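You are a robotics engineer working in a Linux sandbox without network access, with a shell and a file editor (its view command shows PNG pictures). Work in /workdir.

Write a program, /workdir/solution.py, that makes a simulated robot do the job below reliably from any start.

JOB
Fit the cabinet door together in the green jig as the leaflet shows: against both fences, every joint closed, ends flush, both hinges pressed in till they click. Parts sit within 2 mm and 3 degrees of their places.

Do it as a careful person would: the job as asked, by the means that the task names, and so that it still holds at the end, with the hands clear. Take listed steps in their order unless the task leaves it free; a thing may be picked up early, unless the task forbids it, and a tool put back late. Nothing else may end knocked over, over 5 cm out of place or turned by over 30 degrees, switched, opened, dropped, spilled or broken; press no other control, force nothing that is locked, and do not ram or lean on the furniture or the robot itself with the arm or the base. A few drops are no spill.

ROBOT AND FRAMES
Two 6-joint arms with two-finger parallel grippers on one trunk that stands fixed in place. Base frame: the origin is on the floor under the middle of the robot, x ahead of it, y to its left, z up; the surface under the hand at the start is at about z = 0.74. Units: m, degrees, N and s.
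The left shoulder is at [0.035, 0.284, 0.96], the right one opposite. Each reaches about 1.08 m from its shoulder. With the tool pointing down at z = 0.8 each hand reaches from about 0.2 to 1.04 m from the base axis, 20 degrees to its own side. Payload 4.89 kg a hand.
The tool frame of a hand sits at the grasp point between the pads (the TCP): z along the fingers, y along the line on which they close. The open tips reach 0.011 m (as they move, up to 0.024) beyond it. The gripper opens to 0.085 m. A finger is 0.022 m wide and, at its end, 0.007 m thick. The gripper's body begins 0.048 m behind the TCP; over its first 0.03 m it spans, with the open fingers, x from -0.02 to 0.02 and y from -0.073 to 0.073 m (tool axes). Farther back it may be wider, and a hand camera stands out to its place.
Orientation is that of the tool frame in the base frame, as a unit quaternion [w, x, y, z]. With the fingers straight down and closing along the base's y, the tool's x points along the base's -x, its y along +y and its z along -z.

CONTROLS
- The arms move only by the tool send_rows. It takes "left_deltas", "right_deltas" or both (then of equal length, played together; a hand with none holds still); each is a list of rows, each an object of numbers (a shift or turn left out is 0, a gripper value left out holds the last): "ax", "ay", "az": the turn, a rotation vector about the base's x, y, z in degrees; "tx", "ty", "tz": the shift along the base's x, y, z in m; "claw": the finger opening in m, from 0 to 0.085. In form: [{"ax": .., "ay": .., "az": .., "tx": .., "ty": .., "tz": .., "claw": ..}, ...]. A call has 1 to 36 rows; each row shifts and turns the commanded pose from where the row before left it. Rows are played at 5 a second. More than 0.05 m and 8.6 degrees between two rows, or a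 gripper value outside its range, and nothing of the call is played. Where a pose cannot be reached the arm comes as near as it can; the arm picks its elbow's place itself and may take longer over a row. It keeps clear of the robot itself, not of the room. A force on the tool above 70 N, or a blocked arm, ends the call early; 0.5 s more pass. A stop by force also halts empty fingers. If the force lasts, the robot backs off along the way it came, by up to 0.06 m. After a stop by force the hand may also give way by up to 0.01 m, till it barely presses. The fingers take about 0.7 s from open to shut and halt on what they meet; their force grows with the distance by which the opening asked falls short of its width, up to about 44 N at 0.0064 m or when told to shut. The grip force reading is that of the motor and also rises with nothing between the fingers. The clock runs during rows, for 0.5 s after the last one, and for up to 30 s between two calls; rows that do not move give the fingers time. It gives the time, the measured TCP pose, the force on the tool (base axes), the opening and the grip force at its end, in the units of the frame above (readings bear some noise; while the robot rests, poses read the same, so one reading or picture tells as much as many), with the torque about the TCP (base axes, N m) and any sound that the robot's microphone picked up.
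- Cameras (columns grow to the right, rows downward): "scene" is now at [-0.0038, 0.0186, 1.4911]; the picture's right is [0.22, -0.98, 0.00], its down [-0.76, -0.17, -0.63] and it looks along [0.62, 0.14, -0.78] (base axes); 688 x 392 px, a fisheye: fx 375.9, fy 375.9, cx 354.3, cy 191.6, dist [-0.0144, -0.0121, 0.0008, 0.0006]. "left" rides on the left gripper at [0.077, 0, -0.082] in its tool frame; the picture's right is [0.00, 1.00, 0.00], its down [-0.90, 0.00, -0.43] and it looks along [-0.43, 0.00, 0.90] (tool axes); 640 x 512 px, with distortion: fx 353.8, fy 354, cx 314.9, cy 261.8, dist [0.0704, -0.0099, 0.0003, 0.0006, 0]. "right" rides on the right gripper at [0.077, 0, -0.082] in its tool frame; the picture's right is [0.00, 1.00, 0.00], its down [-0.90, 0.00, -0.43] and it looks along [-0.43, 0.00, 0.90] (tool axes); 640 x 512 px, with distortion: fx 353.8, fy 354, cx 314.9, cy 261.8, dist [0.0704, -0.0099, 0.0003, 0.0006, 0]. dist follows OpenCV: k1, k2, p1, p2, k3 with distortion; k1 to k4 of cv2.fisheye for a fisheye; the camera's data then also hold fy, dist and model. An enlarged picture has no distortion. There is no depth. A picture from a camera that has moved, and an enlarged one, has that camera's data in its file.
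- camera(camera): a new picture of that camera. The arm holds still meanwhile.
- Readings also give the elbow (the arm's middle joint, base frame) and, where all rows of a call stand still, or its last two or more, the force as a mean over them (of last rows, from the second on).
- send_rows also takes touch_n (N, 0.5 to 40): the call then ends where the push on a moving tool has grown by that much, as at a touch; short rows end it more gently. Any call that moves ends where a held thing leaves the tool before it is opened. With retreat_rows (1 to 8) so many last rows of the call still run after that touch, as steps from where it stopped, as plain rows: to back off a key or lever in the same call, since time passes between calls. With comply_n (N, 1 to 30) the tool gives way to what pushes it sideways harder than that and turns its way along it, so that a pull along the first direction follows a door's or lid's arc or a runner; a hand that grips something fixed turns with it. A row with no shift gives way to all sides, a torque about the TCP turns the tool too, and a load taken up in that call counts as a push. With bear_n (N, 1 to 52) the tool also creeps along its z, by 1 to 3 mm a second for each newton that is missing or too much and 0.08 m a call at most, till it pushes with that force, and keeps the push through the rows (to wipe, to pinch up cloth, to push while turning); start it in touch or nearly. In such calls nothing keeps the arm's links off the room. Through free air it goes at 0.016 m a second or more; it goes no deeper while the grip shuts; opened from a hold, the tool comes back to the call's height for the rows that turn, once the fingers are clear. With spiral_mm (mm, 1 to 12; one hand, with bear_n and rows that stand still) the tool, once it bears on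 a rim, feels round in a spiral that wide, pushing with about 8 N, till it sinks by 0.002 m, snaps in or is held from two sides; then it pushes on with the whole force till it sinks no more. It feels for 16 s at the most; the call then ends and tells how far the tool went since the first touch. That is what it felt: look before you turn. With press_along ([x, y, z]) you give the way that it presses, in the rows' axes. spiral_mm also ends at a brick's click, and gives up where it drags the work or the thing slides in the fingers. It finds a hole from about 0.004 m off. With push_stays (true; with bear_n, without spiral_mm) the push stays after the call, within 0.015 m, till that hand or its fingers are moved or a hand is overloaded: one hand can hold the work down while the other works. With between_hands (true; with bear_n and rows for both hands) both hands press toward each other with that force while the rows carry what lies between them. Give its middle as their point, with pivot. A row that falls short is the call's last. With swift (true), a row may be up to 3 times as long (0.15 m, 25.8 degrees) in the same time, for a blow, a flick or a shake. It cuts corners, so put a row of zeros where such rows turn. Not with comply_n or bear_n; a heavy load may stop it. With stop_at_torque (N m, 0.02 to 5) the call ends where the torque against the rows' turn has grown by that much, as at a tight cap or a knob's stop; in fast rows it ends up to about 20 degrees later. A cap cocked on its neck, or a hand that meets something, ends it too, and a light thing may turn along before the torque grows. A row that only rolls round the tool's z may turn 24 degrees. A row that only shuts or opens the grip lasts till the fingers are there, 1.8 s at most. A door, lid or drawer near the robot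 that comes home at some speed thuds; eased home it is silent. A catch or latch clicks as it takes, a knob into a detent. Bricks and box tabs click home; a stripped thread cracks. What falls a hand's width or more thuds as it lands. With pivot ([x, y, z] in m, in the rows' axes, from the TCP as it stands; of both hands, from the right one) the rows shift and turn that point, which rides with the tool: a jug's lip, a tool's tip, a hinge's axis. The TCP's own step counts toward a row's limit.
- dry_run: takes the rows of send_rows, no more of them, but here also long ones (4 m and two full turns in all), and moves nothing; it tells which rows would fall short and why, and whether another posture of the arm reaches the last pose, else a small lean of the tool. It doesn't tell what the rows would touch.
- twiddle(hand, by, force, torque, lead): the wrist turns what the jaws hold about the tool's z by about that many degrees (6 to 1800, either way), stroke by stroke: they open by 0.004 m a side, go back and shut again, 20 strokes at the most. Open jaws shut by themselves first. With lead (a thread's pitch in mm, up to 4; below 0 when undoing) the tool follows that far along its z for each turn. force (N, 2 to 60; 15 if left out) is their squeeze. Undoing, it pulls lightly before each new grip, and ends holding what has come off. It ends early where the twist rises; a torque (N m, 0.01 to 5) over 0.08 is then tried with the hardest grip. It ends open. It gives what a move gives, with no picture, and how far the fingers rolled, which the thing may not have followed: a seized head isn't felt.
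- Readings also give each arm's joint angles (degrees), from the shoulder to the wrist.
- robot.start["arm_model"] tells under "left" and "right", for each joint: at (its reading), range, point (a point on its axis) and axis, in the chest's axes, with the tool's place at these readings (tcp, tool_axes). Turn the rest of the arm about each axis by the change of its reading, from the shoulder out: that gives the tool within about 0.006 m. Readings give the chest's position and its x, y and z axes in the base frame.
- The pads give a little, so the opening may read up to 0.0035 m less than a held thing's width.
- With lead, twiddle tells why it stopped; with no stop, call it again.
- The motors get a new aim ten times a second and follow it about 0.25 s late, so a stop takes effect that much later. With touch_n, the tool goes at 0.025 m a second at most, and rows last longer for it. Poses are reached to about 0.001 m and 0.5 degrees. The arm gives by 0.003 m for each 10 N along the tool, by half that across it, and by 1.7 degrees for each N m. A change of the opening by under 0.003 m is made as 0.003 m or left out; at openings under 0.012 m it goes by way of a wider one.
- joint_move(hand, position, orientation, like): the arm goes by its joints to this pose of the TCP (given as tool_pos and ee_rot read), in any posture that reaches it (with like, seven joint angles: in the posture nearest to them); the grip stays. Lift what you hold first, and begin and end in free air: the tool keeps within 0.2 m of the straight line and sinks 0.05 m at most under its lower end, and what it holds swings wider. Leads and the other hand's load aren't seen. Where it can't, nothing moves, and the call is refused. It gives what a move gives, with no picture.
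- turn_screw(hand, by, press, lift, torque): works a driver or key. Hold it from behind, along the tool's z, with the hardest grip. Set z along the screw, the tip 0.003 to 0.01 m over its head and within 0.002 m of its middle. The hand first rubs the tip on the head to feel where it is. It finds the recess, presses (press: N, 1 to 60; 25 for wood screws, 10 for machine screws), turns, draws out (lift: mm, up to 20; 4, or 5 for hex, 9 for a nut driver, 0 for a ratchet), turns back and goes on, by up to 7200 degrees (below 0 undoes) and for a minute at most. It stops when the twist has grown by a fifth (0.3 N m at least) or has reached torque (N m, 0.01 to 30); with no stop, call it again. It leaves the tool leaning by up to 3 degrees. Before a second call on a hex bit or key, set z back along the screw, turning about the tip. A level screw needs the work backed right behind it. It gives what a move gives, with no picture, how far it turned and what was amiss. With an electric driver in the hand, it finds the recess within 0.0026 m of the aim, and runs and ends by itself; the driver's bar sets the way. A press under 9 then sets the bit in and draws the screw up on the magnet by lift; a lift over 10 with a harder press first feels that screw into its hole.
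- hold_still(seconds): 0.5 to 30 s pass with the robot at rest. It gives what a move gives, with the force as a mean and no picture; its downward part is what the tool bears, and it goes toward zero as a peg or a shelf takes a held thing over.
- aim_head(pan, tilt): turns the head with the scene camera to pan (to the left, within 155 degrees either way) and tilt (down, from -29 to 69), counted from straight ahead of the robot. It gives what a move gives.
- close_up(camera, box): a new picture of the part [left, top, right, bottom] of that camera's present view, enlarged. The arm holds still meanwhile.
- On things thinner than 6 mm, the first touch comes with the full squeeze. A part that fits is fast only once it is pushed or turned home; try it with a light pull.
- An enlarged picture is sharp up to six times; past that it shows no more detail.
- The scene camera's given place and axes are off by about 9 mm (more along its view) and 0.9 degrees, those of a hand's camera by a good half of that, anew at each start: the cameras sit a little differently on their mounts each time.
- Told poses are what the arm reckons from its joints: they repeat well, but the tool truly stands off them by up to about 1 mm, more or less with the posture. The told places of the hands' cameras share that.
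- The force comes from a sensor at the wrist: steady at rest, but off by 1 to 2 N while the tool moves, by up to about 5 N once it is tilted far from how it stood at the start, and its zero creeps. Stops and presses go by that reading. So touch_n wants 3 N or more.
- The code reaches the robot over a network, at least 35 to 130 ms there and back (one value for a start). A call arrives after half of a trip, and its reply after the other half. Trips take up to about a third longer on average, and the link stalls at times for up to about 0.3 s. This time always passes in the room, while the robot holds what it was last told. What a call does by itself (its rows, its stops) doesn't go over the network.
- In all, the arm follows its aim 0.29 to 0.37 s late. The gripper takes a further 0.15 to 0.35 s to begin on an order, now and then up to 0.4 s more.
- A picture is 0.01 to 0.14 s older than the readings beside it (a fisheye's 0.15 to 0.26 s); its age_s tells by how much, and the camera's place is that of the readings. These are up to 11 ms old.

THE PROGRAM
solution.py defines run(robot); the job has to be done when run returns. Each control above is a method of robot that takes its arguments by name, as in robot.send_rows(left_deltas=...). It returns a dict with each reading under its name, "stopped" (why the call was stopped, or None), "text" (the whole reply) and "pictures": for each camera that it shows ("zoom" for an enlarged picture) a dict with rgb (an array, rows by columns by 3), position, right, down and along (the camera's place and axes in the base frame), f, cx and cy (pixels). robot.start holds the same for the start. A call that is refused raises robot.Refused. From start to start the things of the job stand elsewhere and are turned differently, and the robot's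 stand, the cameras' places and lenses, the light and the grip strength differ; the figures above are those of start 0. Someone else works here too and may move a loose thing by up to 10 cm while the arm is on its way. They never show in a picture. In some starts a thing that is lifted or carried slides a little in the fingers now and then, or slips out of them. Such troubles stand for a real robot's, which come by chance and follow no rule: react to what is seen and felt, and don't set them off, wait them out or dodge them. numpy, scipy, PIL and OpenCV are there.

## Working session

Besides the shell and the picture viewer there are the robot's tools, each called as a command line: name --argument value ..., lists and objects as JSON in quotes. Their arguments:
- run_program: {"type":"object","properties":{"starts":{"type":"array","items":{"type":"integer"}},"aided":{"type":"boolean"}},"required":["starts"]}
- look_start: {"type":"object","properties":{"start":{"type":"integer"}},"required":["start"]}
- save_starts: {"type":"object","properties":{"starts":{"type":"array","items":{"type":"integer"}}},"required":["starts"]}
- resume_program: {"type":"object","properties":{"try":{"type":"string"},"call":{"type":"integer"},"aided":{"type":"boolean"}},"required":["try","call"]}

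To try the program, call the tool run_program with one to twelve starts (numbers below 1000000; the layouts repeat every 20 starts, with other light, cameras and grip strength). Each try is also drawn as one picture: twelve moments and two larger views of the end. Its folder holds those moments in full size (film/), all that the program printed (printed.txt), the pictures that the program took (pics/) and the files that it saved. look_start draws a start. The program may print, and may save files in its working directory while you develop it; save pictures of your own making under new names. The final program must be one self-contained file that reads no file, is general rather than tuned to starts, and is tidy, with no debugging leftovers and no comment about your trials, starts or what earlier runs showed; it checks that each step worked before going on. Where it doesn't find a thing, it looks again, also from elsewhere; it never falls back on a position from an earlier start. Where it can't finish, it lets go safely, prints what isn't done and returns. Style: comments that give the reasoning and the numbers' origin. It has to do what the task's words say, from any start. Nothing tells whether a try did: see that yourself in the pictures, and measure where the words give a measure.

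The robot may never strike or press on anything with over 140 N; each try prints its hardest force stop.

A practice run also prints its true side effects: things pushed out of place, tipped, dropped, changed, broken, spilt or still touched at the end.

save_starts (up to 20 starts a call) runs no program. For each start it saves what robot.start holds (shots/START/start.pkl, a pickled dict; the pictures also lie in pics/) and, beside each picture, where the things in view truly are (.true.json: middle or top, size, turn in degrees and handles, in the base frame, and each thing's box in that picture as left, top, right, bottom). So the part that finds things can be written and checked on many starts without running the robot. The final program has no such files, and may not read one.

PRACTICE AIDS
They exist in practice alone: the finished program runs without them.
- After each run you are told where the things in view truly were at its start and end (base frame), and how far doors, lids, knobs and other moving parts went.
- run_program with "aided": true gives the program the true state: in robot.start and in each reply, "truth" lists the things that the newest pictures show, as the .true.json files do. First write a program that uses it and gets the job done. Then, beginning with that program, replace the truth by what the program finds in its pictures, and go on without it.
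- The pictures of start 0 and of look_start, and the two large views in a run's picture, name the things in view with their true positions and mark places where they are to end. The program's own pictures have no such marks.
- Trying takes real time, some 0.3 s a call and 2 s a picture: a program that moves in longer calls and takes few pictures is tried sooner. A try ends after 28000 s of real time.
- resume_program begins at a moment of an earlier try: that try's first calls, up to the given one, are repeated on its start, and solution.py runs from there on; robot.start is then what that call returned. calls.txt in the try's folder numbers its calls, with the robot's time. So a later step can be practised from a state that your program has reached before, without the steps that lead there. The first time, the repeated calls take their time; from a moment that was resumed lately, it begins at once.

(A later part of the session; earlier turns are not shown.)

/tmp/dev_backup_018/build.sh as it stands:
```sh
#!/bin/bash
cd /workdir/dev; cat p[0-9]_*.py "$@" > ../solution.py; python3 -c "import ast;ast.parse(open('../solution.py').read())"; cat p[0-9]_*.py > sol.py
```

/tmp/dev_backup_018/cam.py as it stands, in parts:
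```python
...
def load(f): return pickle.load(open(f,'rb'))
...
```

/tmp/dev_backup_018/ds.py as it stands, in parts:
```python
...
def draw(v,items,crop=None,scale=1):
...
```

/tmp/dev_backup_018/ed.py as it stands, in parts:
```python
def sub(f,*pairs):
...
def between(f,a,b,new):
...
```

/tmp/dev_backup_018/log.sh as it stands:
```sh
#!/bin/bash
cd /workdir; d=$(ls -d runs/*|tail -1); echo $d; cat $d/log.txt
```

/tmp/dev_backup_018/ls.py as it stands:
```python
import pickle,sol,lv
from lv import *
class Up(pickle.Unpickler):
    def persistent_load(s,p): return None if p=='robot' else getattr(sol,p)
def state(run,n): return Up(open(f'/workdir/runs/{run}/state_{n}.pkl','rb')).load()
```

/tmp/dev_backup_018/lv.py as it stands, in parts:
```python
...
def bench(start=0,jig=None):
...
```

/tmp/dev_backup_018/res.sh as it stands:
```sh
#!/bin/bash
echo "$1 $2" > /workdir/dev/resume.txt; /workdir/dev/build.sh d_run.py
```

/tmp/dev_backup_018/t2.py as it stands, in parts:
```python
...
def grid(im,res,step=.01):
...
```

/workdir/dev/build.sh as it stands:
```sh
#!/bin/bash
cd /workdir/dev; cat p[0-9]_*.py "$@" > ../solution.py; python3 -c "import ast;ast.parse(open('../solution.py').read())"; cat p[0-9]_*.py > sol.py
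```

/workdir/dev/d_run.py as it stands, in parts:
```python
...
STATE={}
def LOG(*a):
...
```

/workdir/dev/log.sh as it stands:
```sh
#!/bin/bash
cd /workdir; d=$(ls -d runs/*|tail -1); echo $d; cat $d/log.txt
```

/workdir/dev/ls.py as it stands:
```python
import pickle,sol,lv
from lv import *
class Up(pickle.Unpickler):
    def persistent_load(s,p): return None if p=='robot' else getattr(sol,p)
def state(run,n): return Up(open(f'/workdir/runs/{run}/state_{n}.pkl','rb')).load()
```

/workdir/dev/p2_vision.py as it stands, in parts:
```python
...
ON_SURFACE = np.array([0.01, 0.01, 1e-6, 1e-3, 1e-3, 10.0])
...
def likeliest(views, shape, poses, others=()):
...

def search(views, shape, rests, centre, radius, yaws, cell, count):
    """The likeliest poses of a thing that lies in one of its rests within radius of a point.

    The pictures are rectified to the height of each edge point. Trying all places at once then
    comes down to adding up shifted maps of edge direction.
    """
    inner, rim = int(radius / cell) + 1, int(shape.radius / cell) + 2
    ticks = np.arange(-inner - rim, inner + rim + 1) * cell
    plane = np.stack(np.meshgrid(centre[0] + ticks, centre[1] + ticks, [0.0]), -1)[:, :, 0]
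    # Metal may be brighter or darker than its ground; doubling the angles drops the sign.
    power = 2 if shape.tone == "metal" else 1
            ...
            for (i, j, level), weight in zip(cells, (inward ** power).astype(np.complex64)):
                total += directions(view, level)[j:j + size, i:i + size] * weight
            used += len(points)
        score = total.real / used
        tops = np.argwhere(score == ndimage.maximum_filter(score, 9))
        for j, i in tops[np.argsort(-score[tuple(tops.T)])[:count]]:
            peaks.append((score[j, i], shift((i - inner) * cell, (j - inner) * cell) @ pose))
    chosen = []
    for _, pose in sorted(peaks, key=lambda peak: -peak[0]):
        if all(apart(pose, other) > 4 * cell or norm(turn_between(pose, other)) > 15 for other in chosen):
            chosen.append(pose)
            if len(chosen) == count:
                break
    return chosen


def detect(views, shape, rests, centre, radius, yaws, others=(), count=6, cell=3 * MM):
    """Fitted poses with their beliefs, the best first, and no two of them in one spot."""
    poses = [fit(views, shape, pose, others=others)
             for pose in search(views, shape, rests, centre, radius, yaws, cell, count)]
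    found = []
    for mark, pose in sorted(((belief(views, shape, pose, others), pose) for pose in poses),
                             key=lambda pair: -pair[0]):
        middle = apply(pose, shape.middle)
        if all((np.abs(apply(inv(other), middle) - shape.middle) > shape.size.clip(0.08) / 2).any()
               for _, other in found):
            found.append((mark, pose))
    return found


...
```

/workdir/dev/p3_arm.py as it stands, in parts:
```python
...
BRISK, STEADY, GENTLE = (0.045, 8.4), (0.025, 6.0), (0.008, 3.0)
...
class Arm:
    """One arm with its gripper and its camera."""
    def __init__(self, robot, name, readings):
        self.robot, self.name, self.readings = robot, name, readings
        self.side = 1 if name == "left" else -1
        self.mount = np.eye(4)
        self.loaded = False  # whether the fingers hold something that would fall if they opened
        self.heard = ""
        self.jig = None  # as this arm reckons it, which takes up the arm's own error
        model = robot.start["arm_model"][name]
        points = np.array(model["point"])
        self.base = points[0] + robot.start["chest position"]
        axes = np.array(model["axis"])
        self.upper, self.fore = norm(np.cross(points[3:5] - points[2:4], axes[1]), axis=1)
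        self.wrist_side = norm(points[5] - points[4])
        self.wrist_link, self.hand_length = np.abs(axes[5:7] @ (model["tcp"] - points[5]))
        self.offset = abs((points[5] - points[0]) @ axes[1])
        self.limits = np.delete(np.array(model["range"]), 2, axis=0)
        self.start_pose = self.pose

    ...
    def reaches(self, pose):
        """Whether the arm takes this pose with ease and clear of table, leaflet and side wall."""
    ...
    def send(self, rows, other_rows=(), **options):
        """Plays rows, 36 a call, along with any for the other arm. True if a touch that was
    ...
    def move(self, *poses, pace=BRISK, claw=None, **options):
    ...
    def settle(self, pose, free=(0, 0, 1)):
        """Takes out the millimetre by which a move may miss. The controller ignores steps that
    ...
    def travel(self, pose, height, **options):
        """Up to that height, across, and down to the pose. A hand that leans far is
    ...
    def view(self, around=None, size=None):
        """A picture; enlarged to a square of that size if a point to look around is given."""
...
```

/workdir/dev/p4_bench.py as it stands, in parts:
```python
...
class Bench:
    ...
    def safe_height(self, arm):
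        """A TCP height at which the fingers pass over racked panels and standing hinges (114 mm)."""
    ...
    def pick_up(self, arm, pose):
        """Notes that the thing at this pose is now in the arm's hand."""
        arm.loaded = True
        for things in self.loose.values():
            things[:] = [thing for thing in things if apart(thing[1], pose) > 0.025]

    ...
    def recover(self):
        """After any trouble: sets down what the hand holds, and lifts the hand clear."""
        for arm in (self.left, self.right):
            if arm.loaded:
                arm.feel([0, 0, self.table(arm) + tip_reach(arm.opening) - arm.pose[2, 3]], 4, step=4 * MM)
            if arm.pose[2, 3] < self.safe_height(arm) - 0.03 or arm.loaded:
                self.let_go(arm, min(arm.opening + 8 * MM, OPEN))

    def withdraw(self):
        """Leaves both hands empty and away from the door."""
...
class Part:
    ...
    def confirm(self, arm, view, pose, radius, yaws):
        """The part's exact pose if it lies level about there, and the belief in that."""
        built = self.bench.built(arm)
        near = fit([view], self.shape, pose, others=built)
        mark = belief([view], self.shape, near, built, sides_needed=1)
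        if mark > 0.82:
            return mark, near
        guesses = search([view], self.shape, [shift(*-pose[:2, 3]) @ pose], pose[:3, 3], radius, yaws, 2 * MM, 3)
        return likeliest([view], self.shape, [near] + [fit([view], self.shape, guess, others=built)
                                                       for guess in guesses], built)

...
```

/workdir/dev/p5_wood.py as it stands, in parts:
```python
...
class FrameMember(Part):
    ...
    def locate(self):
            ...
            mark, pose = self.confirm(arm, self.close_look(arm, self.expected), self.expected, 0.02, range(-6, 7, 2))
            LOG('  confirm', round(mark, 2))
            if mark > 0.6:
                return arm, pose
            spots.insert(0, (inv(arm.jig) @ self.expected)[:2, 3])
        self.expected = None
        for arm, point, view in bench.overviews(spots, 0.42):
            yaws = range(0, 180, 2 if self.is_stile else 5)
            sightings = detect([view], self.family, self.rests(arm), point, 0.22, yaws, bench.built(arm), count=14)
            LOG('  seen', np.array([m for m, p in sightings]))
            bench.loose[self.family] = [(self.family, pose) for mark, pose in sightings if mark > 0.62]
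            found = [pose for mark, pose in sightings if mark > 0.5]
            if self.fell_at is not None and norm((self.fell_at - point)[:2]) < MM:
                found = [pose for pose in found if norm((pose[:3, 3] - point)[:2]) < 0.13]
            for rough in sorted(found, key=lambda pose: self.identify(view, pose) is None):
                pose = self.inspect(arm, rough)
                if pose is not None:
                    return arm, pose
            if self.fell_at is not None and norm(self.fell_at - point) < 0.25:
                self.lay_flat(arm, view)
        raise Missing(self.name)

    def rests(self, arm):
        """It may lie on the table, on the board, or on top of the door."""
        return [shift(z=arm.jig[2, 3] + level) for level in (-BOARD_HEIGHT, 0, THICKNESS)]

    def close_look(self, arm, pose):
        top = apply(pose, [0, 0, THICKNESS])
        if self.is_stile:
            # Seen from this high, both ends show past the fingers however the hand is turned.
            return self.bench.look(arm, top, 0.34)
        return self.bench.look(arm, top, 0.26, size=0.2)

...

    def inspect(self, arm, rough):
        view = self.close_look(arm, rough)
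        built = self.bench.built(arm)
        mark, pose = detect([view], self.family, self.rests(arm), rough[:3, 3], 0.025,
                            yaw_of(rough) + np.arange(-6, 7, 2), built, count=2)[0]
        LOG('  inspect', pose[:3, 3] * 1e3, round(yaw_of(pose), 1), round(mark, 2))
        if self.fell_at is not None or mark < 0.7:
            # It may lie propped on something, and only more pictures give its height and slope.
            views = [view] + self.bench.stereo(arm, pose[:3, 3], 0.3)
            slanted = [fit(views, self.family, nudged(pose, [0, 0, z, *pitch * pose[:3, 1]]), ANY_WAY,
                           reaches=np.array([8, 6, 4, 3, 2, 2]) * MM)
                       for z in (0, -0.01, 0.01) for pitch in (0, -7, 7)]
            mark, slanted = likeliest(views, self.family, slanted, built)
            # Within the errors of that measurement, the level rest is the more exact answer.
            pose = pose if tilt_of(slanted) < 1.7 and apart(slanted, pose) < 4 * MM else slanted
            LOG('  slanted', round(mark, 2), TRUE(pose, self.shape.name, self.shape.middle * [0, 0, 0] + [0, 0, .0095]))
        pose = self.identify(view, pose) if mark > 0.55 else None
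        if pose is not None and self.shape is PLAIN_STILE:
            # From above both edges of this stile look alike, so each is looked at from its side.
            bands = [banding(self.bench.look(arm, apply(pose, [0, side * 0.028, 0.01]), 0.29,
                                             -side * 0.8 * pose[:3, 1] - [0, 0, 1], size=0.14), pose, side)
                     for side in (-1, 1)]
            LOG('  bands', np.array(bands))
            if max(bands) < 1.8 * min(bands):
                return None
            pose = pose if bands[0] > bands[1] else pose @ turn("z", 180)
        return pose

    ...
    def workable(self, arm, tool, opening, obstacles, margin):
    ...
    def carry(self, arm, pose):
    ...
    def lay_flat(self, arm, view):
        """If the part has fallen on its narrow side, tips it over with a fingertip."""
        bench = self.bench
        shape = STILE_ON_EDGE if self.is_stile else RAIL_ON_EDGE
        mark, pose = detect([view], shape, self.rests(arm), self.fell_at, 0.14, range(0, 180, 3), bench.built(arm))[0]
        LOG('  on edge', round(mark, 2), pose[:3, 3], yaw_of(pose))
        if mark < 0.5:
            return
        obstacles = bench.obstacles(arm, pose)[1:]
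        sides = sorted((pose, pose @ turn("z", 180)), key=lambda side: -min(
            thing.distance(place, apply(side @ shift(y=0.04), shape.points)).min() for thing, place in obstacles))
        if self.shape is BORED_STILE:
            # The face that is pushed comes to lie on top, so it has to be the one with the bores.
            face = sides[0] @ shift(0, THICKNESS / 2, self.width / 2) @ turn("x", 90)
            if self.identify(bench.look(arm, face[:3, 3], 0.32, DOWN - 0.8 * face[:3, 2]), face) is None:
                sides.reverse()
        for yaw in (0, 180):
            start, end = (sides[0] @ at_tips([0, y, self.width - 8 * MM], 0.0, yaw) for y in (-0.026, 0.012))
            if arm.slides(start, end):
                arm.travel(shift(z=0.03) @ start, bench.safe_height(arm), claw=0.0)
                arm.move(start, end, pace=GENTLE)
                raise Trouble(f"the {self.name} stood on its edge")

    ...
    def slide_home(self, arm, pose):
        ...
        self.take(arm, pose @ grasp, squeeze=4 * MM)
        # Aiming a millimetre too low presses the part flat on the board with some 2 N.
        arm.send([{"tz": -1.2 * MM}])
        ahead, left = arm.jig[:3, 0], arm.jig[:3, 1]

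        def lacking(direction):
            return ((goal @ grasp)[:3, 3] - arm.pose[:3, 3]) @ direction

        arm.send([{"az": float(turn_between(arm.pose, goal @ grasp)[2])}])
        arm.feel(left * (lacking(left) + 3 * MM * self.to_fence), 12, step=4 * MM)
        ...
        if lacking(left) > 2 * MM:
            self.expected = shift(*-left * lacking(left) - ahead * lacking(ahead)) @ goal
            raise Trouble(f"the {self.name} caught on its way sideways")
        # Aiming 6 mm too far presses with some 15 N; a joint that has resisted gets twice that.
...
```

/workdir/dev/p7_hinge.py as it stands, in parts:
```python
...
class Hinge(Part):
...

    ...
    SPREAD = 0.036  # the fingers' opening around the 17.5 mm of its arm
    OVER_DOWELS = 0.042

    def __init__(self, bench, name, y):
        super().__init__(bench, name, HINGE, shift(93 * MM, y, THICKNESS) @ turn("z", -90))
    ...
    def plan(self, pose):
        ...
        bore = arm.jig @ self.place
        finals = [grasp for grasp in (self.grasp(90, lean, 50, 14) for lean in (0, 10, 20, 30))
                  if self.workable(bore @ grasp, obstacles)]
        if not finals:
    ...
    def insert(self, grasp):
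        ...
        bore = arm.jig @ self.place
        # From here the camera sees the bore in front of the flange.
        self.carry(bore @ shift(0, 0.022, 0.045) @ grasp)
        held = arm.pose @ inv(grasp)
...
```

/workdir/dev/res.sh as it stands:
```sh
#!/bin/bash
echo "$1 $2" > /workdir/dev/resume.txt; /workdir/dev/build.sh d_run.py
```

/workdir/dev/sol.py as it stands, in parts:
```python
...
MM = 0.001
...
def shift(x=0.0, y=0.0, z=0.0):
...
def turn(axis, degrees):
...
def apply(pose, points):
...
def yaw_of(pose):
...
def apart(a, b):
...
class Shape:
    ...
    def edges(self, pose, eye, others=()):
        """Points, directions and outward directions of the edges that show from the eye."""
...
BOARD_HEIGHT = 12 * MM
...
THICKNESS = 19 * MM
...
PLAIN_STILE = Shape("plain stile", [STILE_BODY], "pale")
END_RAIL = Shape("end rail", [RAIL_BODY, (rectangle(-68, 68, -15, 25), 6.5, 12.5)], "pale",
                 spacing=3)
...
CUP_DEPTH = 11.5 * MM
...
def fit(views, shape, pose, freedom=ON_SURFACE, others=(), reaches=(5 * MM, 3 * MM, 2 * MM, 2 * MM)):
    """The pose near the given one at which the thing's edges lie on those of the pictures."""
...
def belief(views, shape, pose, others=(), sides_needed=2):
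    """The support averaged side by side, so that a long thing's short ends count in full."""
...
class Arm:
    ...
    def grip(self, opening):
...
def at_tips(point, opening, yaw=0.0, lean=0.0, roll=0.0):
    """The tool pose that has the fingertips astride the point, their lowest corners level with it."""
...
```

```bash
cd /workdir/runs; f(){ sed -E 's/ at .* err/ err/; s/true yaw.*//' | cut -c1-150; }; grep -A22 '^\[431 749s\] middle' 020_start2/log.txt | f; grep -E "second end rail.*miss" 020_start2/log.txt | f | tail -12; for s in 1 5; do grep -B7 -A3 -E "TROUBLE.*(enter|sank)" 020_start$s/log.txt | cut -c1-190; done; cd ../dev; cat > q.py <<'E'
from ls import *
ims=[]
r='020_start10'; p=shift(.80768,.4894,.75217)@turn('z',7.6)
for n in (305,307,309,311): ims.append(draw(load(r,n),[(PLAIN_STILE,p)]))
v=load(r,307); jig=v.info['jig']
for z in (.74,.752,.771):
    q=fit([v],PLAIN_STILE,fit([v],PLAIN_STILE,shift(.803+(z-.74)*.4,.4894,z)@turn('z',7.6))); print(z,belief([v],PLAIN_STILE,q),belief([load(r,305)],PLAIN_STILE,q),q[:3,3]*1e3)
r='020_start2'
V=pickle.load(open(f'/workdir/runs/{r}/views.pkl','rb')); ns=[n for n in V if n>431][:2]
for n in ns: v=load(r,n); ims.append(draw(v,[(END_RAIL,v.info['jig']@shift(0,-.14)@turn('z',180))]))
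grid(ims,3)
E
python3 q.py
```

```text
[431 749s] middle rail left miss [-0.    0.96  0.  ] -0.03 err [0.61 0.48 0.87] 
[431 749s] -- second end rail
[433 751s]   confirm 0.97
[433 751s] second end rail left miss [1.7  0.86 0.6 ] -0.04 err [3.01 0.39 1.47] 
[438 760s]   took 0.0499 [-0.4  0.8 -0.1] [ 0.39 -0.09  0.29]
[441 763s]   sideways -0.6 [-1.   2.   4.4]
[442 764s]   ahead -2.6 -0.7 [-9.3  1.1  4.5]
[445 768s] -- second end rail
[448 772s]   confirm 0.63
[448 772s] second end rail left miss [2.3  0.63 0.  ] 0.04 err [3.6  0.16 0.87] 
[453 781s]   took 0.0499 [0.9 0.7 0. ] [ 0.5   0.34 -0.01]
[456 784s]   sideways -1.0 [0.1 2.4 2.9]
[457 785s]   ahead -4.4 -0.7 [-3.6  3.9  3.9]
[459 788s] -- second end rail
[462 792s]   confirm 0.63
[462 792s] second end rail left miss [3.05 0.09 0.  ] 0.1 err [ 4.36 -0.39  0.87] 
[467 801s]   took 0.0499 [-0.4  1.2 -0.5] [-0.36 -0.11 -0.01]
[470 804s]   sideways -0.4 [0.5 0.4 1.5]
[471 805s]   ahead -5.7 -0.3 [-1.9  0.8  2.9]
[473 808s] -- second end rail
[476 813s]   confirm 0.63
[476 813s] second end rail left miss [ 3.19 -0.46  0.  ] -0.03 err [ 4.5  -0.93  0.87] 
[479 819s]   took 0.0499 [ 0.3  0.6 -0.2] [ 0.2  -0.17  0.19]
[544 911s] second end rail left miss [ 3.41 -0.33  0.  ] 0.06 err [ 4.71 -0.8   0.87] 
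[558 931s] second end rail left miss [3.4  0.22 0.  ] 0.31 err [ 4.7  -0.26  0.87] 
[572 951s] second end rail left miss [ 3.42 -0.08  0.  ] 0.36 err [ 4.72 -0.55  0.87] 
[586 970s] second end rail left miss [ 3.23 -0.51  0.  ] 0.22 err [ 4.53 -0.98  0.87] 
[600 990s] second end rail left miss [3.44 0.3  0.  ] 0.25 err [ 4.74 -0.17  0.87] 
[614 1010s] second end rail left miss [ 3.48 -0.41  0.  ] 0.15 err [ 4.78 -0.88  0.87] 
[627 1029s] second end rail left miss [3.49 0.59 0.  ] -0.11 err [4.8  0.12 0.87] 
[641 1049s] second end rail left miss [3.22 0.18 0.  ] 0.22 err [ 4.52 -0.29  0.87] 
[655 1068s] second end rail left miss [ 3.45 -0.07  0.  ] 0.02 err [ 4.76 -0.55  0.87] 
[669 1089s] second end rail left miss [ 3.05 -0.42  0.  ] -0.09 err [ 4.36 -0.89  0.87] 
[683 1109s] second end rail left miss [2.98 0.04 0.  ] 0.25 err [ 4.29 -0.43  0.87] 
[696 1128s] second end rail left miss [2.51 0.04 0.  ] 0.2 err [ 3.82 -0.43  0.87] 
[399 709s]   took 0.0179 [ 0.5 -0.1  0.1]
[402 714s]   in hand [0.27 0.27 1.07] 0.74 bore [ 0.97 -0.17  0.  ] 0.96 at [841.1    1.28 845.98] yaw -89.9 tilt 0.0 err [ 232.1  -586.72   96.98] true yaw 150.0 tilt 110
[405 719s]   down [-0.2  -0.24  9.58] [-0.1  0.2  0.2]
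[406 721s]   firmer [-0.2  -0.34  9.48] [-0.1  0.2  2.1]
[407 739s] KEY the left tool went since the first touch [-0.0005, -0.0002, -0.0003]
[407 739s]   spiral [-0.4  -0.44  9.08] [1.5 0.5 7.1]
[409 744s]   down [-0.83  0.78  6.61]
[411 747s] TROUBLE the first hinge did not enter its bore
[411 747s] -- first hinge
[418 757s]   inspect [0.74 0.3  0.31 0.32 0.3 ] [1, 1, 1, 2, 0]
[418 757s] first hinge at [682.74 372.03 781.59] yaw -89.7 tilt 0.5 err [  73.74 -215.97   32.59] true yaw 150.0 tilt 110
[394 731s]   last look 0.67
[398 738s]   took 0.0181 [-0.5 -0.6  0.6]
[401 744s]   in hand [-0.48  0.1  -0.2 ] 0.64 bore [ 1.28 -1.34 -0.  ] 0.94 at [839.7  150.3  844.88] yaw -89.4 tilt 0.2 err [ 0.7   0.3  -0.12] true yaw -89.0 tilt 0
[405 751s]   down [-0.14  0.12  9.81] [ 0.3 -0.7  0.8]
[406 753s]   firmer [0.66 0.12 9.31] [ 1.  -0.2  0.9]
[407 762s] STOPPED stopped in row 3 (left hand): it sank and bears again, or is held from two sides; the commanded pose is now the measured one
[407 762s] KEY the left tool went since the first touch [0.0008, 0.0011, -0.0079]
[407 762s] TROUBLE stopped in row 3 (left hand): it sank and bears again, or is held from two sides; the commanded pose is now the measured one
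[407 762s] -- second hinge
[415 775s]   inspect [0.65 0.35 0.3  0.29 0.27] [1, 3, 2, 1, 0]
[415 775s] second hinge at [817.65 151.33 802.84] yaw -89.8 tilt 1.0 err [-0.35  1.33 -0.16] true yaw -89.0 tilt 0
0.74 0.7296049097280722 0.7125755753016847 [801.88 488.64 740.  ]
0.752 0.941698930246745 0.4418492214476588 [807.59 489.39 752.  ]
0.771 0.5200330591875971 0.13878796262345372 [816.64 490.6  771.  ]
```

View /tmp/a.png

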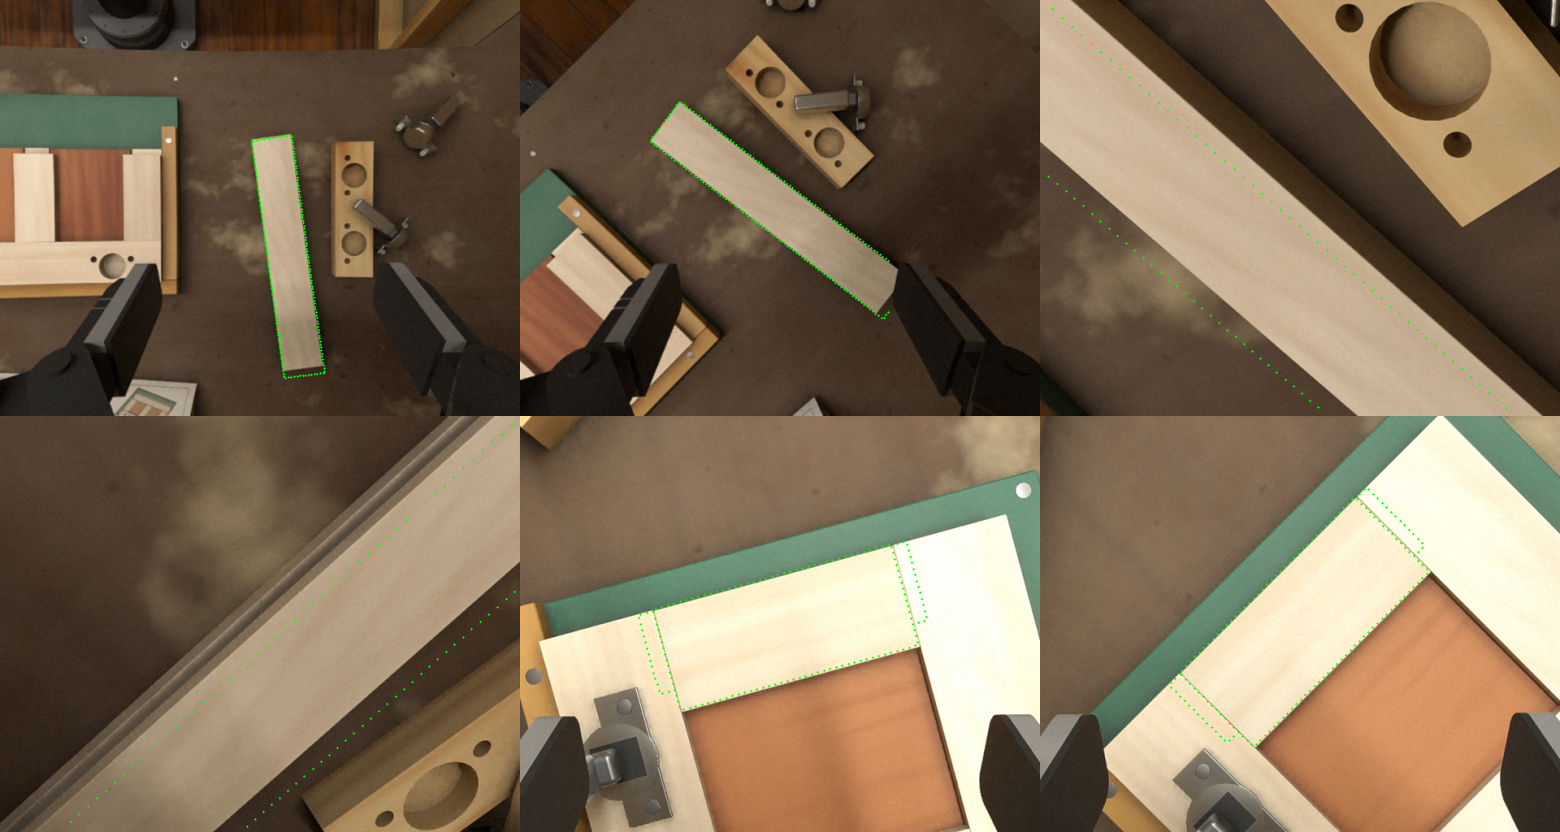

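```bash
cd /workdir/dev; head -qn2 ../runs/020*/log.txt | cut -c9-60; cat > q.py <<'E'
from ed import *
sub('p2_vision.py','''def detect(views, shape, rests, centre, radius, yaws, others=(), count=6, cell=3 * MM):''',
'''def detect(views, shape, rests, centre, radius, yaws, others=(), count=6, possible=None):''',
'''             for pose in search(views, shape, rests, centre, radius, yaws, cell, count)]''',
'''             for pose in search(views, shape, rests, centre, radius, yaws, 3 * MM, count, possible)]''',
'''def search(views, shape, rests, centre, radius, yaws, cell, count):
    """The likeliest poses of a thing that lies in one of its rests within radius of a point.
''','''def search(views, shape, rests, centre, radius, yaws, cell, count, possible=None):
    """The likeliest poses of a thing that lies in one of its rests within radius of a point,
    leaving out those that the test `possible` rejects.
''',
'''    for _, pose in sorted(peaks, key=lambda peak: -peak[0]):
''','''    for pose in filter(possible or (lambda pose: True), (pose for _, pose in sorted(peaks, key=lambda peak: -peak[0]))):
''')
sub('p2_vision.py','possible=None):\n    """The likeliest','possible=lambda pose: True):\n    """The likeliest','count=6, possible=None','count=6, possible=lambda pose: True',
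'''    for pose in filter(possible or (lambda pose: True), (pose for _, pose in sorted(peaks, key=lambda peak: -peak[0]))):
        if all(''','''    for _, pose in sorted(peaks, key=lambda peak: -peak[0]):
        if possible(pose) and all(''')
sub('p4_bench.py','''        near = fit([view], self.shape, pose, others=built)
''','''        # In a direction in which fitted parts hide both its ends, they also hold it in its place.
        tangents = self.shape.edges(pose, view.eye, built)[1]
        boxed_in = (np.abs(tangents[:, 1::-1]) > 0.5).sum(0) < 4
        pose = shift(*boxed_in * (arm.jig @ self.place - pose)[:2, 3]) @ pose
        near = fit([view], self.shape, pose, np.r_[np.where(boxed_in, 1e-6, 0.01), ON_SURFACE[2:]], built)
''',
'''        arm.loaded = True
''','''        arm.loaded, arm.source = True, arm.pose
''',
'''        """After any trouble: sets down what the hand holds, and lifts the hand clear."""''',
'''        """After any trouble: puts back what the hand holds, and lifts the hand clear."""''',
'''            if arm.loaded:
                arm.feel''','''            if arm.loaded:
                # Should the way back fail as well, the next recovery sets it down where it then is.
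                source, arm.source = arm.source, None
                if source is not None:
                    arm.travel(shift(z=0.03) @ source, self.safe_height(arm) + 0.07, pace=STEADY)
                arm.feel''')
sub('p3_arm.py','''        self.heard = ""
''','''        self.source = None  # the pose in which they took it
        self.heard = ""
''')
f='p5_wood.py'
sub(f,'''            sightings = detect([view], self.family, self.rests(arm), point, 0.22, yaws, bench.built(arm), count=14)
''','''            sightings = self.detect(arm, [view], self.family, point, 0.22, yaws, 14)
''','''                pose = self.inspect(arm, rough)''','''                pose = self.inspect(arm, view, rough)''',
'''    def inspect(self, arm, rough):''','''    def inspect(self, arm, overview, rough):''',
'''        mark, pose = detect([view], self.family, self.rests(arm), rough[:3, 3], 0.025,
                            yaw_of(rough) + np.arange(-6, 7, 2), built, count=2)[0]
''','''        # Together the two pictures tell its level; the near one alone places it more exactly.
        pose = self.detect(arm, [overview, view], self.family, rough[:3, 3], 0.025, yaw_of(rough) + np.arange(-6, 7, 2), 3)[0][1]
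        mark, pose = likeliest([view], self.family, [fit([view], self.family, pose, others=built)], built)
''',
'''detect([view], shape, self.rests(arm), self.fell_at, 0.14, range(0, 180, 3), bench.built(arm))[0]''',
'''self.detect(arm, [view], shape, self.fell_at, 0.14, range(0, 180, 3), 6)[0]''',
'''            self.expected = shift(*-left * lacking(left) - ahead * lacking(ahead)) @ goal
            raise''','''            self.expected = reached()
            raise''',
'''        self.expected = shift(*-left * lacking(left) - ahead * lacking(ahead)) @ goal
''','''        self.expected = reached()
''',
'''        arm.send([{"az": float(''','''        def reached():
            return shift(*-sum(way * max(lacking(way), 0) for way in (ahead, left))) @ arm.jig @ self.place

        arm.send([{"az": float(''')
between(f,'    def rests(','    def close_look(','''    def detect(self, arm, views, shape, centre, radius, yaws, count):
        """Sightings on the table or on the board; after a fall, also on top of the door."""
        def possible(pose):
            x, y, z = apply(inv(arm.jig), pose[:3, 3])
            off_board = max(abs(x + 0.005) - 0.14, abs(y) - 0.185)
            return ((off_board > -0.02 if z < -6 * MM else off_board < 0.02)
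                    and all(apart(pose, place) > 0.015 for _, place in built))

        built = self.bench.built(arm)
        levels = [-BOARD_HEIGHT, 0] + [THICKNESS] * (self.fell_at is not None)
        return detect(views, shape, [shift(z=arm.jig[2, 3] + level) for level in levels], centre, radius, yaws, built,
                      count, possible)

''')
sub('p7_hinge.py','''for lean in (0, 10, 20, 30))
                  if self.workable(bore @ grasp, obstacles)]''','''for lean in range(0, 41, 5))
                  if self.workable(bore @ grasp, obstacles) and arm.reaches(bore @ self.HOVER @ grasp)]''',
'''        # From here the camera sees the bore in front of the flange.
        self.carry(bore @ shift(0, 0.022, 0.045) @ grasp)''','''        self.carry(bore @ self.HOVER @ grasp)''',
'''    OVER_DOWELS = 0.042
''','''    OVER_DOWELS = 0.042
    HOVER = shift(0, 0.022, 0.045)  # from the bore; here the camera sees it in front of the flange
''')
E
python3 q.py && ./build.sh d_run.py; grep -E -- "-- first hinge|in hand" ../runs/020_start17/log.txt ../runs/019_start11/log.txt | cut -c1-90
cat > hook.py <<'E'
_feel=Arm.feel
def feel(self,way,force,step=2*MM):
    if list(way)==[0,0,-0.02]:
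        above=self.pose; cup=apply(self.jig,[.093,-.1,0]); z0=above[2,3]-CUP_DEPTH-3*MM
        P=[(0,0,0,0)]+[(0,0,a,0) for a in (.7,-.7,1.4,-1.4,2.1,-2.1,3,-3)]+[(0,0,0,t) for t in (1.5,-1.5,3,-3)]+[p for d in (.5,1,1.5,2) for p in ((-d,0,0,0),(d,0,0,0),(0,-d,0,0),(0,d,0,0))]+[(0,0,0,0)]
        for x,y,a,t in P:
            c=np.r_[cup[:2],self.jig[2,3]+.022]
            p=shift(x*MM,y*MM)@shift(*c)@turn('z',a)@turn('y',t)@shift(*-c)@above
            self.move(shift(z=.003)@p,p,pace=GENTLE); self.settle(p)
            hit=_feel(self,[0,0,-0.010],4)
            LOG('probe',(x,y,a,t),hit,(self.pose-p)[:3,3]*1e3+[0,0,14.5],self.force)
            self.move(shift(z=above[2,3]+.003-self.pose[2,3])@self.pose,pace=GENTLE)
        raise SystemExit('probed')
    return _feel(self,way,force,step)
Arm.feel=feel
E
```

```text
 left [724.36 101.22 751.97] 0.2 [-1.83  6.27 -4.15]
 right [724.52 100.64 752.37] 0.39 [-1.12 -2.84 -4.2
 left [724.8  149.31 752.17] 0.09 [-4.66  3.13 -0.24
 right [724.59 149.11 751.67] 0.04 [ 1.88 -8.17  6.6
 left [774.68 -50.15 752.17] 0.39 [ 5.04 -2.28 12.91
 right [774.88 -50.49 752.37] 0.07 [ 0.22 -0.97 -6.8
 left [725.55  50.07 752.37] 0.1 [ 0.73 -1.41 -4.3 ]
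 right [725.38  48.34 752.17] -0.21 [-0.89 -2.48 10.
 left [774.44 149.27 752.07] 0.33 [-1.47  2.43  1.89
 right [774.31 149.32 752.17] 0.07 [-0.13  1.4   6.8
 left [775.61 149.53 752.37] 0.28 [-1.83  8.51 -0.59
 right [776.91 148.8  752.97] 0.45 [ 5.02 -0.47 -1.4
 left [624.65   0.03 752.47] -0.39 [-1.59 -0.03  1.9
 right [624.06   0.45 751.67] -0.28 [  6.53  -4.33 -
 left [724.12  50.54 752.27] 0.47 [ 1.52  3.14 -5.82
 right [724.21  50.48 752.27] 0.12 [ 0.48  1.35 -0.5
../runs/020_start17/log.txt:[308 530s] -- first hinge
../runs/020_start17/log.txt:[326 565s]   in hand [0.25 0.08 0.25] 0.68 bore [ 0.23 -0.09  
../runs/020_start17/log.txt:[387 678s]   in hand [-0.03  0.35  0.58] 0.73 bore [ 0.37 -0.0
../runs/019_start11/log.txt:[306 532s] -- first hinge
../runs/019_start11/log.txt:[327 573s] -- first hinge
../runs/019_start11/log.txt:[343 606s] -- first hinge
../runs/019_start11/log.txt:[357 631s]   in hand [ 0.32 -0.58  0.81] 0.69 bore [ 0.17 -1.4
../runs/019_start11/log.txt:[416 749s]   in hand [0.18 0.05 0.98] 0.73 bore [ 1.39 -1.03  
```

```bash
cd /workdir/dev; ./res.sh 019_start11 343
```

```text
(no output)
```

resume_program --try "019_start11" --call 343 --aided true

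```text
start 11: the program ran to its end; ended at 839 s after 147 calls; force stops 0; side effects: none; picture: runs/021_start11/film.png
truly, at the start (base frame, m): bored stile middle [0.912, 0.032, 0.749], turned -88.0 degrees; plain stile middle [0.748, 0.323, 0.749], turned 167.0 degrees; end rail middle [0.81, -0.456, 0.749], turned 97.0 degrees; middle rail middle [0.659, -0.181, 0.749], turned -94.0 degrees; end rail middle [0.605, -0.461, 0.749], turned -40.0 degrees; door panel middle [0.722, -0.304, 0.801], turned 0.0 degrees; door panel middle [0.788, -0.282, 0.801], turned 0.0 degrees; press-in hinge middle [0.728, 0.629, 0.749], turned 105.0 degrees; press-in hinge middle [0.812, 0.591, 0.749], turned -169.0 degrees; panel holder middle [0.755, -0.293, 0.757], turned -72.0 degrees
truly, at the end (base frame, m): bored stile middle [0.811, 0.049, 0.761], turned -90.0 degrees; plain stile middle [0.637, 0.05, 0.761], turned -90.0 degrees; end rail middle [0.723, -0.09, 0.761], turned 90.0 degrees; middle rail middle [0.724, 0.05, 0.761], turned -90.0 degrees; end rail middle [0.725, 0.19, 0.761], turned -90.0 degrees; door panel middle [0.725, 0.12, 0.761], turned -90.0 degrees; door panel middle [0.724, -0.02, 0.761], turned -90.0 degrees; press-in hinge middle [0.728, 0.629, 0.749], turned 105.0 degrees; press-in hinge middle [0.683, 0.318, 0.782], turned -58.0 degrees; hinge holder middle [0.688, 0.516, 0.751], turned 0.0 degrees; panel holder middle [0.755, -0.293, 0.757], turned -72.0 degrees
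probed
```

```bash
cd /workdir/dev; ./log.sh | cut -c1-130
```

```text
runs/021_start11
[343 606s] -- first hinge
[348 615s]   inspect [0.64 0.31 0.31 0.3  0.3 ] [0, 0, 1, 1, 1]
[348 615s] first hinge at [683.05 317.71 781.1 ] yaw -58.3 tilt 0.2 err [ 0.05 -0.29 -0.9 ] true yaw -59.0 tilt 0
[350 618s]   last look 0.65
[352 623s]   took 0.018 [-0.4  1.   0.9]
[355 628s]   in hand [0.48 0.01 0.64] 0.68 bore [-0.13 -1.39  0.  ] 0.91 at [841.37 -50.2  845.21] yaw -89.9 tilt 0.4 err [ 0.37 -
[358 633s] probe (0, 0, 0, 0) False [0.5 0.1 3.7] [0.1 0.2 0.5]
[361 638s] probe (0, 0, 0.7, 0) True [ 0.59 -0.34  9.2 ] [0.8 0.4 1.1]
[365 644s] probe (0, 0, -0.7, 0) True [ 0.22 -0.26  9.2 ] [-0.5  0.5 -0.8]
[368 649s] probe (0, 0, 1.4, 0) True [-0.03 -0.07  9.4 ] [0.4 0.4 1.1]
[373 656s] probe (0, 0, -1.4, 0) True [ 0.03 -0.33  8.9 ] [-0.9  0.6 -0.5]
[377 663s] probe (0, 0, 2.1, 0) True [ 0.46 -0.01 10.7 ] [-0.3  0.4  0.9]
[381 669s] probe (0, 0, -2.1, 0) True [-0.25  0.01  9.4 ] [0.  0.2 0.7]
[386 677s] probe (0, 0, 3, 0) True [ 0.05 -0.19 10.7 ] [-0.4  0.7  0.8]
[389 682s] probe (0, 0, -3, 0) True [0.18 0.28 9.8 ] [ 0.6  0.4 -0.3]
[393 688s] probe (0, 0, 0, 1.5) False [ 0.15 -0.2   4.62] [-0.2  0.5  0.5]
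[398 696s] probe (0, 0, 0, -1.5) True [0.26 0.1  8.83] [-0.4 -0.1 -0.4]
[401 701s] probe (0, 0, 0, 3) False [-0.1   0.    4.98] [-0.1 -0.3  1.3]
[406 709s] probe (0, 0, 0, -3) False [-0.37  0.    4.71] [0.5 0.4 0.9]
[410 715s] probe (-0.5, 0, 0, 0) False [ 0.1 -0.1  3.6] [-0.3  0.8 -0.4]
[415 722s] probe (0.5, 0, 0, 0) False [-0.5 -0.1  4. ] [-0.7 -0.2 -0.3]
[420 730s] probe (0, -0.5, 0, 0) True [0.1 0.3 8.7] [-0.1 -0.3  0.5]
[425 737s] probe (0, 0.5, 0, 0) True [-0.5 -0.4 10.1] [0.5 0.  0.8]
[430 744s] probe (-1, 0, 0, 0) False [ 0.2 -0.3  4.5] [-1.1  0.4 -0.1]
[435 752s] probe (1, 0, 0, 0) True [-0.5 -0.2  8.7] [-0.2 -0.2  0.6]
[440 759s] probe (0, -1, 0, 0) True [0.5 0.2 9. ] [-0.3  0.1  0. ]
[445 766s] probe (0, 1, 0, 0) True [ 0.1  0.  11.6] [0.5 0.4 1.6]
[448 771s] probe (-1.5, 0, 0, 0) True [ 0.3 -0.1 10.4] [-0.8  0.5  1.4]
[453 778s] probe (1.5, 0, 0, 0) True [-0.1  0.1 10.2] [ 0.  -0.4 -1.4]
[458 785s] probe (0, -1.5, 0, 0) False [0.5 0.1 4.3] [-0.5  0.3 -0.4]
[461 789s] probe (0, 1.5, 0, 0) True [-0.1 -0.4 11.2] [-0.1 -0.2  1.2]
[466 796s] probe (-2, 0, 0, 0) True [ 0.7  0.3 10.2] [0.  0.5 0.8]
[471 803s] probe (2, 0, 0, 0) True [-0.4 -0.2 11.8] [-0.4  0.9  1. ]
[476 810s] probe (0, -2, 0, 0) True [0.2 0.2 9.5] [-0.5  0.2 -0.6]
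[481 818s] probe (0, 2, 0, 0) True [ 0.2  0.4 11.4] [-0.1  0.8  0.8]
[484 822s] probe (0, 0, 0, 0) False [ 0.4 -0.2  4.5] [-0.7  0.7  0.1]
[485 824s] GAVE UP probed
```

```bash
cd /workdir/dev; cat > hook.py <<'E'
_feel=Arm.feel
def feel(self,way,force,step=2*MM):
    if list(way)==[0,0,-0.02]:
        above=self.pose; cup=apply(self.jig,[.093,-.1,0]); bore=self.jig@STATE['steps'][0].place
        for x,y,a in [(0,0,0),(0,0,1.4),(0,0,-2),(0,0,3),(0,.7,0),(1,0,0),(0,-1,0),(-1.5,0,0),(1.5,0,0),(0,1.2,0),(1,1,1),(0,2,0),(2.2,0,0)]:
            c=np.r_[cup[:2],self.jig[2,3]+.022]
            p=shift(x*MM,y*MM)@shift(*c)@turn('z',a)@shift(*-c)@above
            self.move(shift(z=.003)@p,p,pace=GENTLE); self.settle(p)
            hit=_feel(self,[0,0,-0.016],4); d=(self.pose-p)[2,3]*1e3+14.5
            self.grip(.042); self.loaded=False
            top=bore @ at_tips([0, 6 * MM, 20 * MM], .042, 90, 20); self.move(top,pace=STEADY); _feel(self,[0,0,-.02],3)
            h=(self.pose-top)[2,3]*1e3+20-1.8
            LOG('probe',(x,y,a),round(d,1),'after release',round(h,1))
            self.move(top,pace=GENTLE); g=shift(z=(h-14.5)*MM)@above; self.move(g,pace=STEADY); self.settle(g); self.grip(0); self.move(above,pace=GENTLE)
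        raise SystemExit('probed')
    return _feel(self,way,force,step)
Arm.feel=feel
E
./res.sh 019_start11 343
```

```text
(no output)
```

resume_program --try "019_start11" --call 343 --aided true

```text
start 11: the program ran to its end; ended at 892 s after 168 calls; force stops 0; side effects: none; picture: runs/022_start11/film.png
truly, at the start (base frame, m): bored stile middle [0.912, 0.032, 0.749], turned -88.0 degrees; plain stile middle [0.748, 0.323, 0.749], turned 167.0 degrees; end rail middle [0.81, -0.456, 0.749], turned 97.0 degrees; middle rail middle [0.659, -0.181, 0.749], turned -94.0 degrees; end rail middle [0.605, -0.461, 0.749], turned -40.0 degrees; door panel middle [0.722, -0.304, 0.801], turned 0.0 degrees; door panel middle [0.788, -0.282, 0.801], turned 0.0 degrees; press-in hinge middle [0.728, 0.629, 0.749], turned 105.0 degrees; press-in hinge middle [0.812, 0.591, 0.749], turned -169.0 degrees; panel holder middle [0.755, -0.293, 0.757], turned -72.0 degrees
truly, at the end (base frame, m): bored stile middle [0.812, 0.049, 0.761], turned -90.0 degrees; plain stile middle [0.637, 0.05, 0.761], turned -90.0 degrees; end rail middle [0.724, -0.09, 0.761], turned 90.0 degrees; middle rail middle [0.725, 0.05, 0.761], turned -90.0 degrees; end rail middle [0.725, 0.19, 0.761], turned -90.0 degrees; door panel middle [0.725, 0.12, 0.761], turned -90.0 degrees; door panel middle [0.724, -0.02, 0.761], turned -90.0 degrees; press-in hinge middle [0.728, 0.629, 0.749], turned 105.0 degrees; press-in hinge middle [0.887, -0.057, 0.772], turned -109.0 degrees; hinge holder middle [0.688, 0.516, 0.751], turned 0.0 degrees; panel holder middle [0.755, -0.293, 0.757], turned -72.0 degrees
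probed
```

```bash
cd /workdir/dev; ./log.sh | grep -v "held thing" | tail -16 | cut -c1-130
```

```text
[354 625s]   took 0.018 [-0.5  0.3  1.1]
[357 631s]   in hand [ 0.85 -0.12  0.7 ] 0.71 bore [-0.07 -1.3   0.  ] 0.91 at [841.61 -49.08 844.63] yaw -89.7 tilt 0.3 err [-0.3
[364 644s] probe (0, 0, 0) 3.2 after release 1.2
[373 660s] probe (0, 0, 1.4) 8.3 after release 1.3
[386 681s] probe (0, 0, -2) 9.4 after release 1.4
[397 700s] probe (0, 0, 3) 10.4 after release 1.3
[410 721s] probe (0, 0.7, 0) 2.0 after release 1.3
[421 739s] probe (1, 0, 0) 8.6 after release 1.2
[434 760s] probe (0, -1, 0) 9.2 after release 1.2
[445 779s] probe (-1.5, 0, 0) 1.3 after release 1.3
[455 796s] probe (1.5, 0, 0) 9.2 after release 1.2
[466 815s] probe (0, 1.2, 0) 2.0 after release 1.1
[477 834s] probe (1, 1, 1) 9.9 after release 1.2
[490 855s] probe (0, 2, 0) 10.8 after release -1.6
[503 877s] probe (2.2, 0, 0) -2.0 after release -1.5
[508 885s] GAVE UP probed
```

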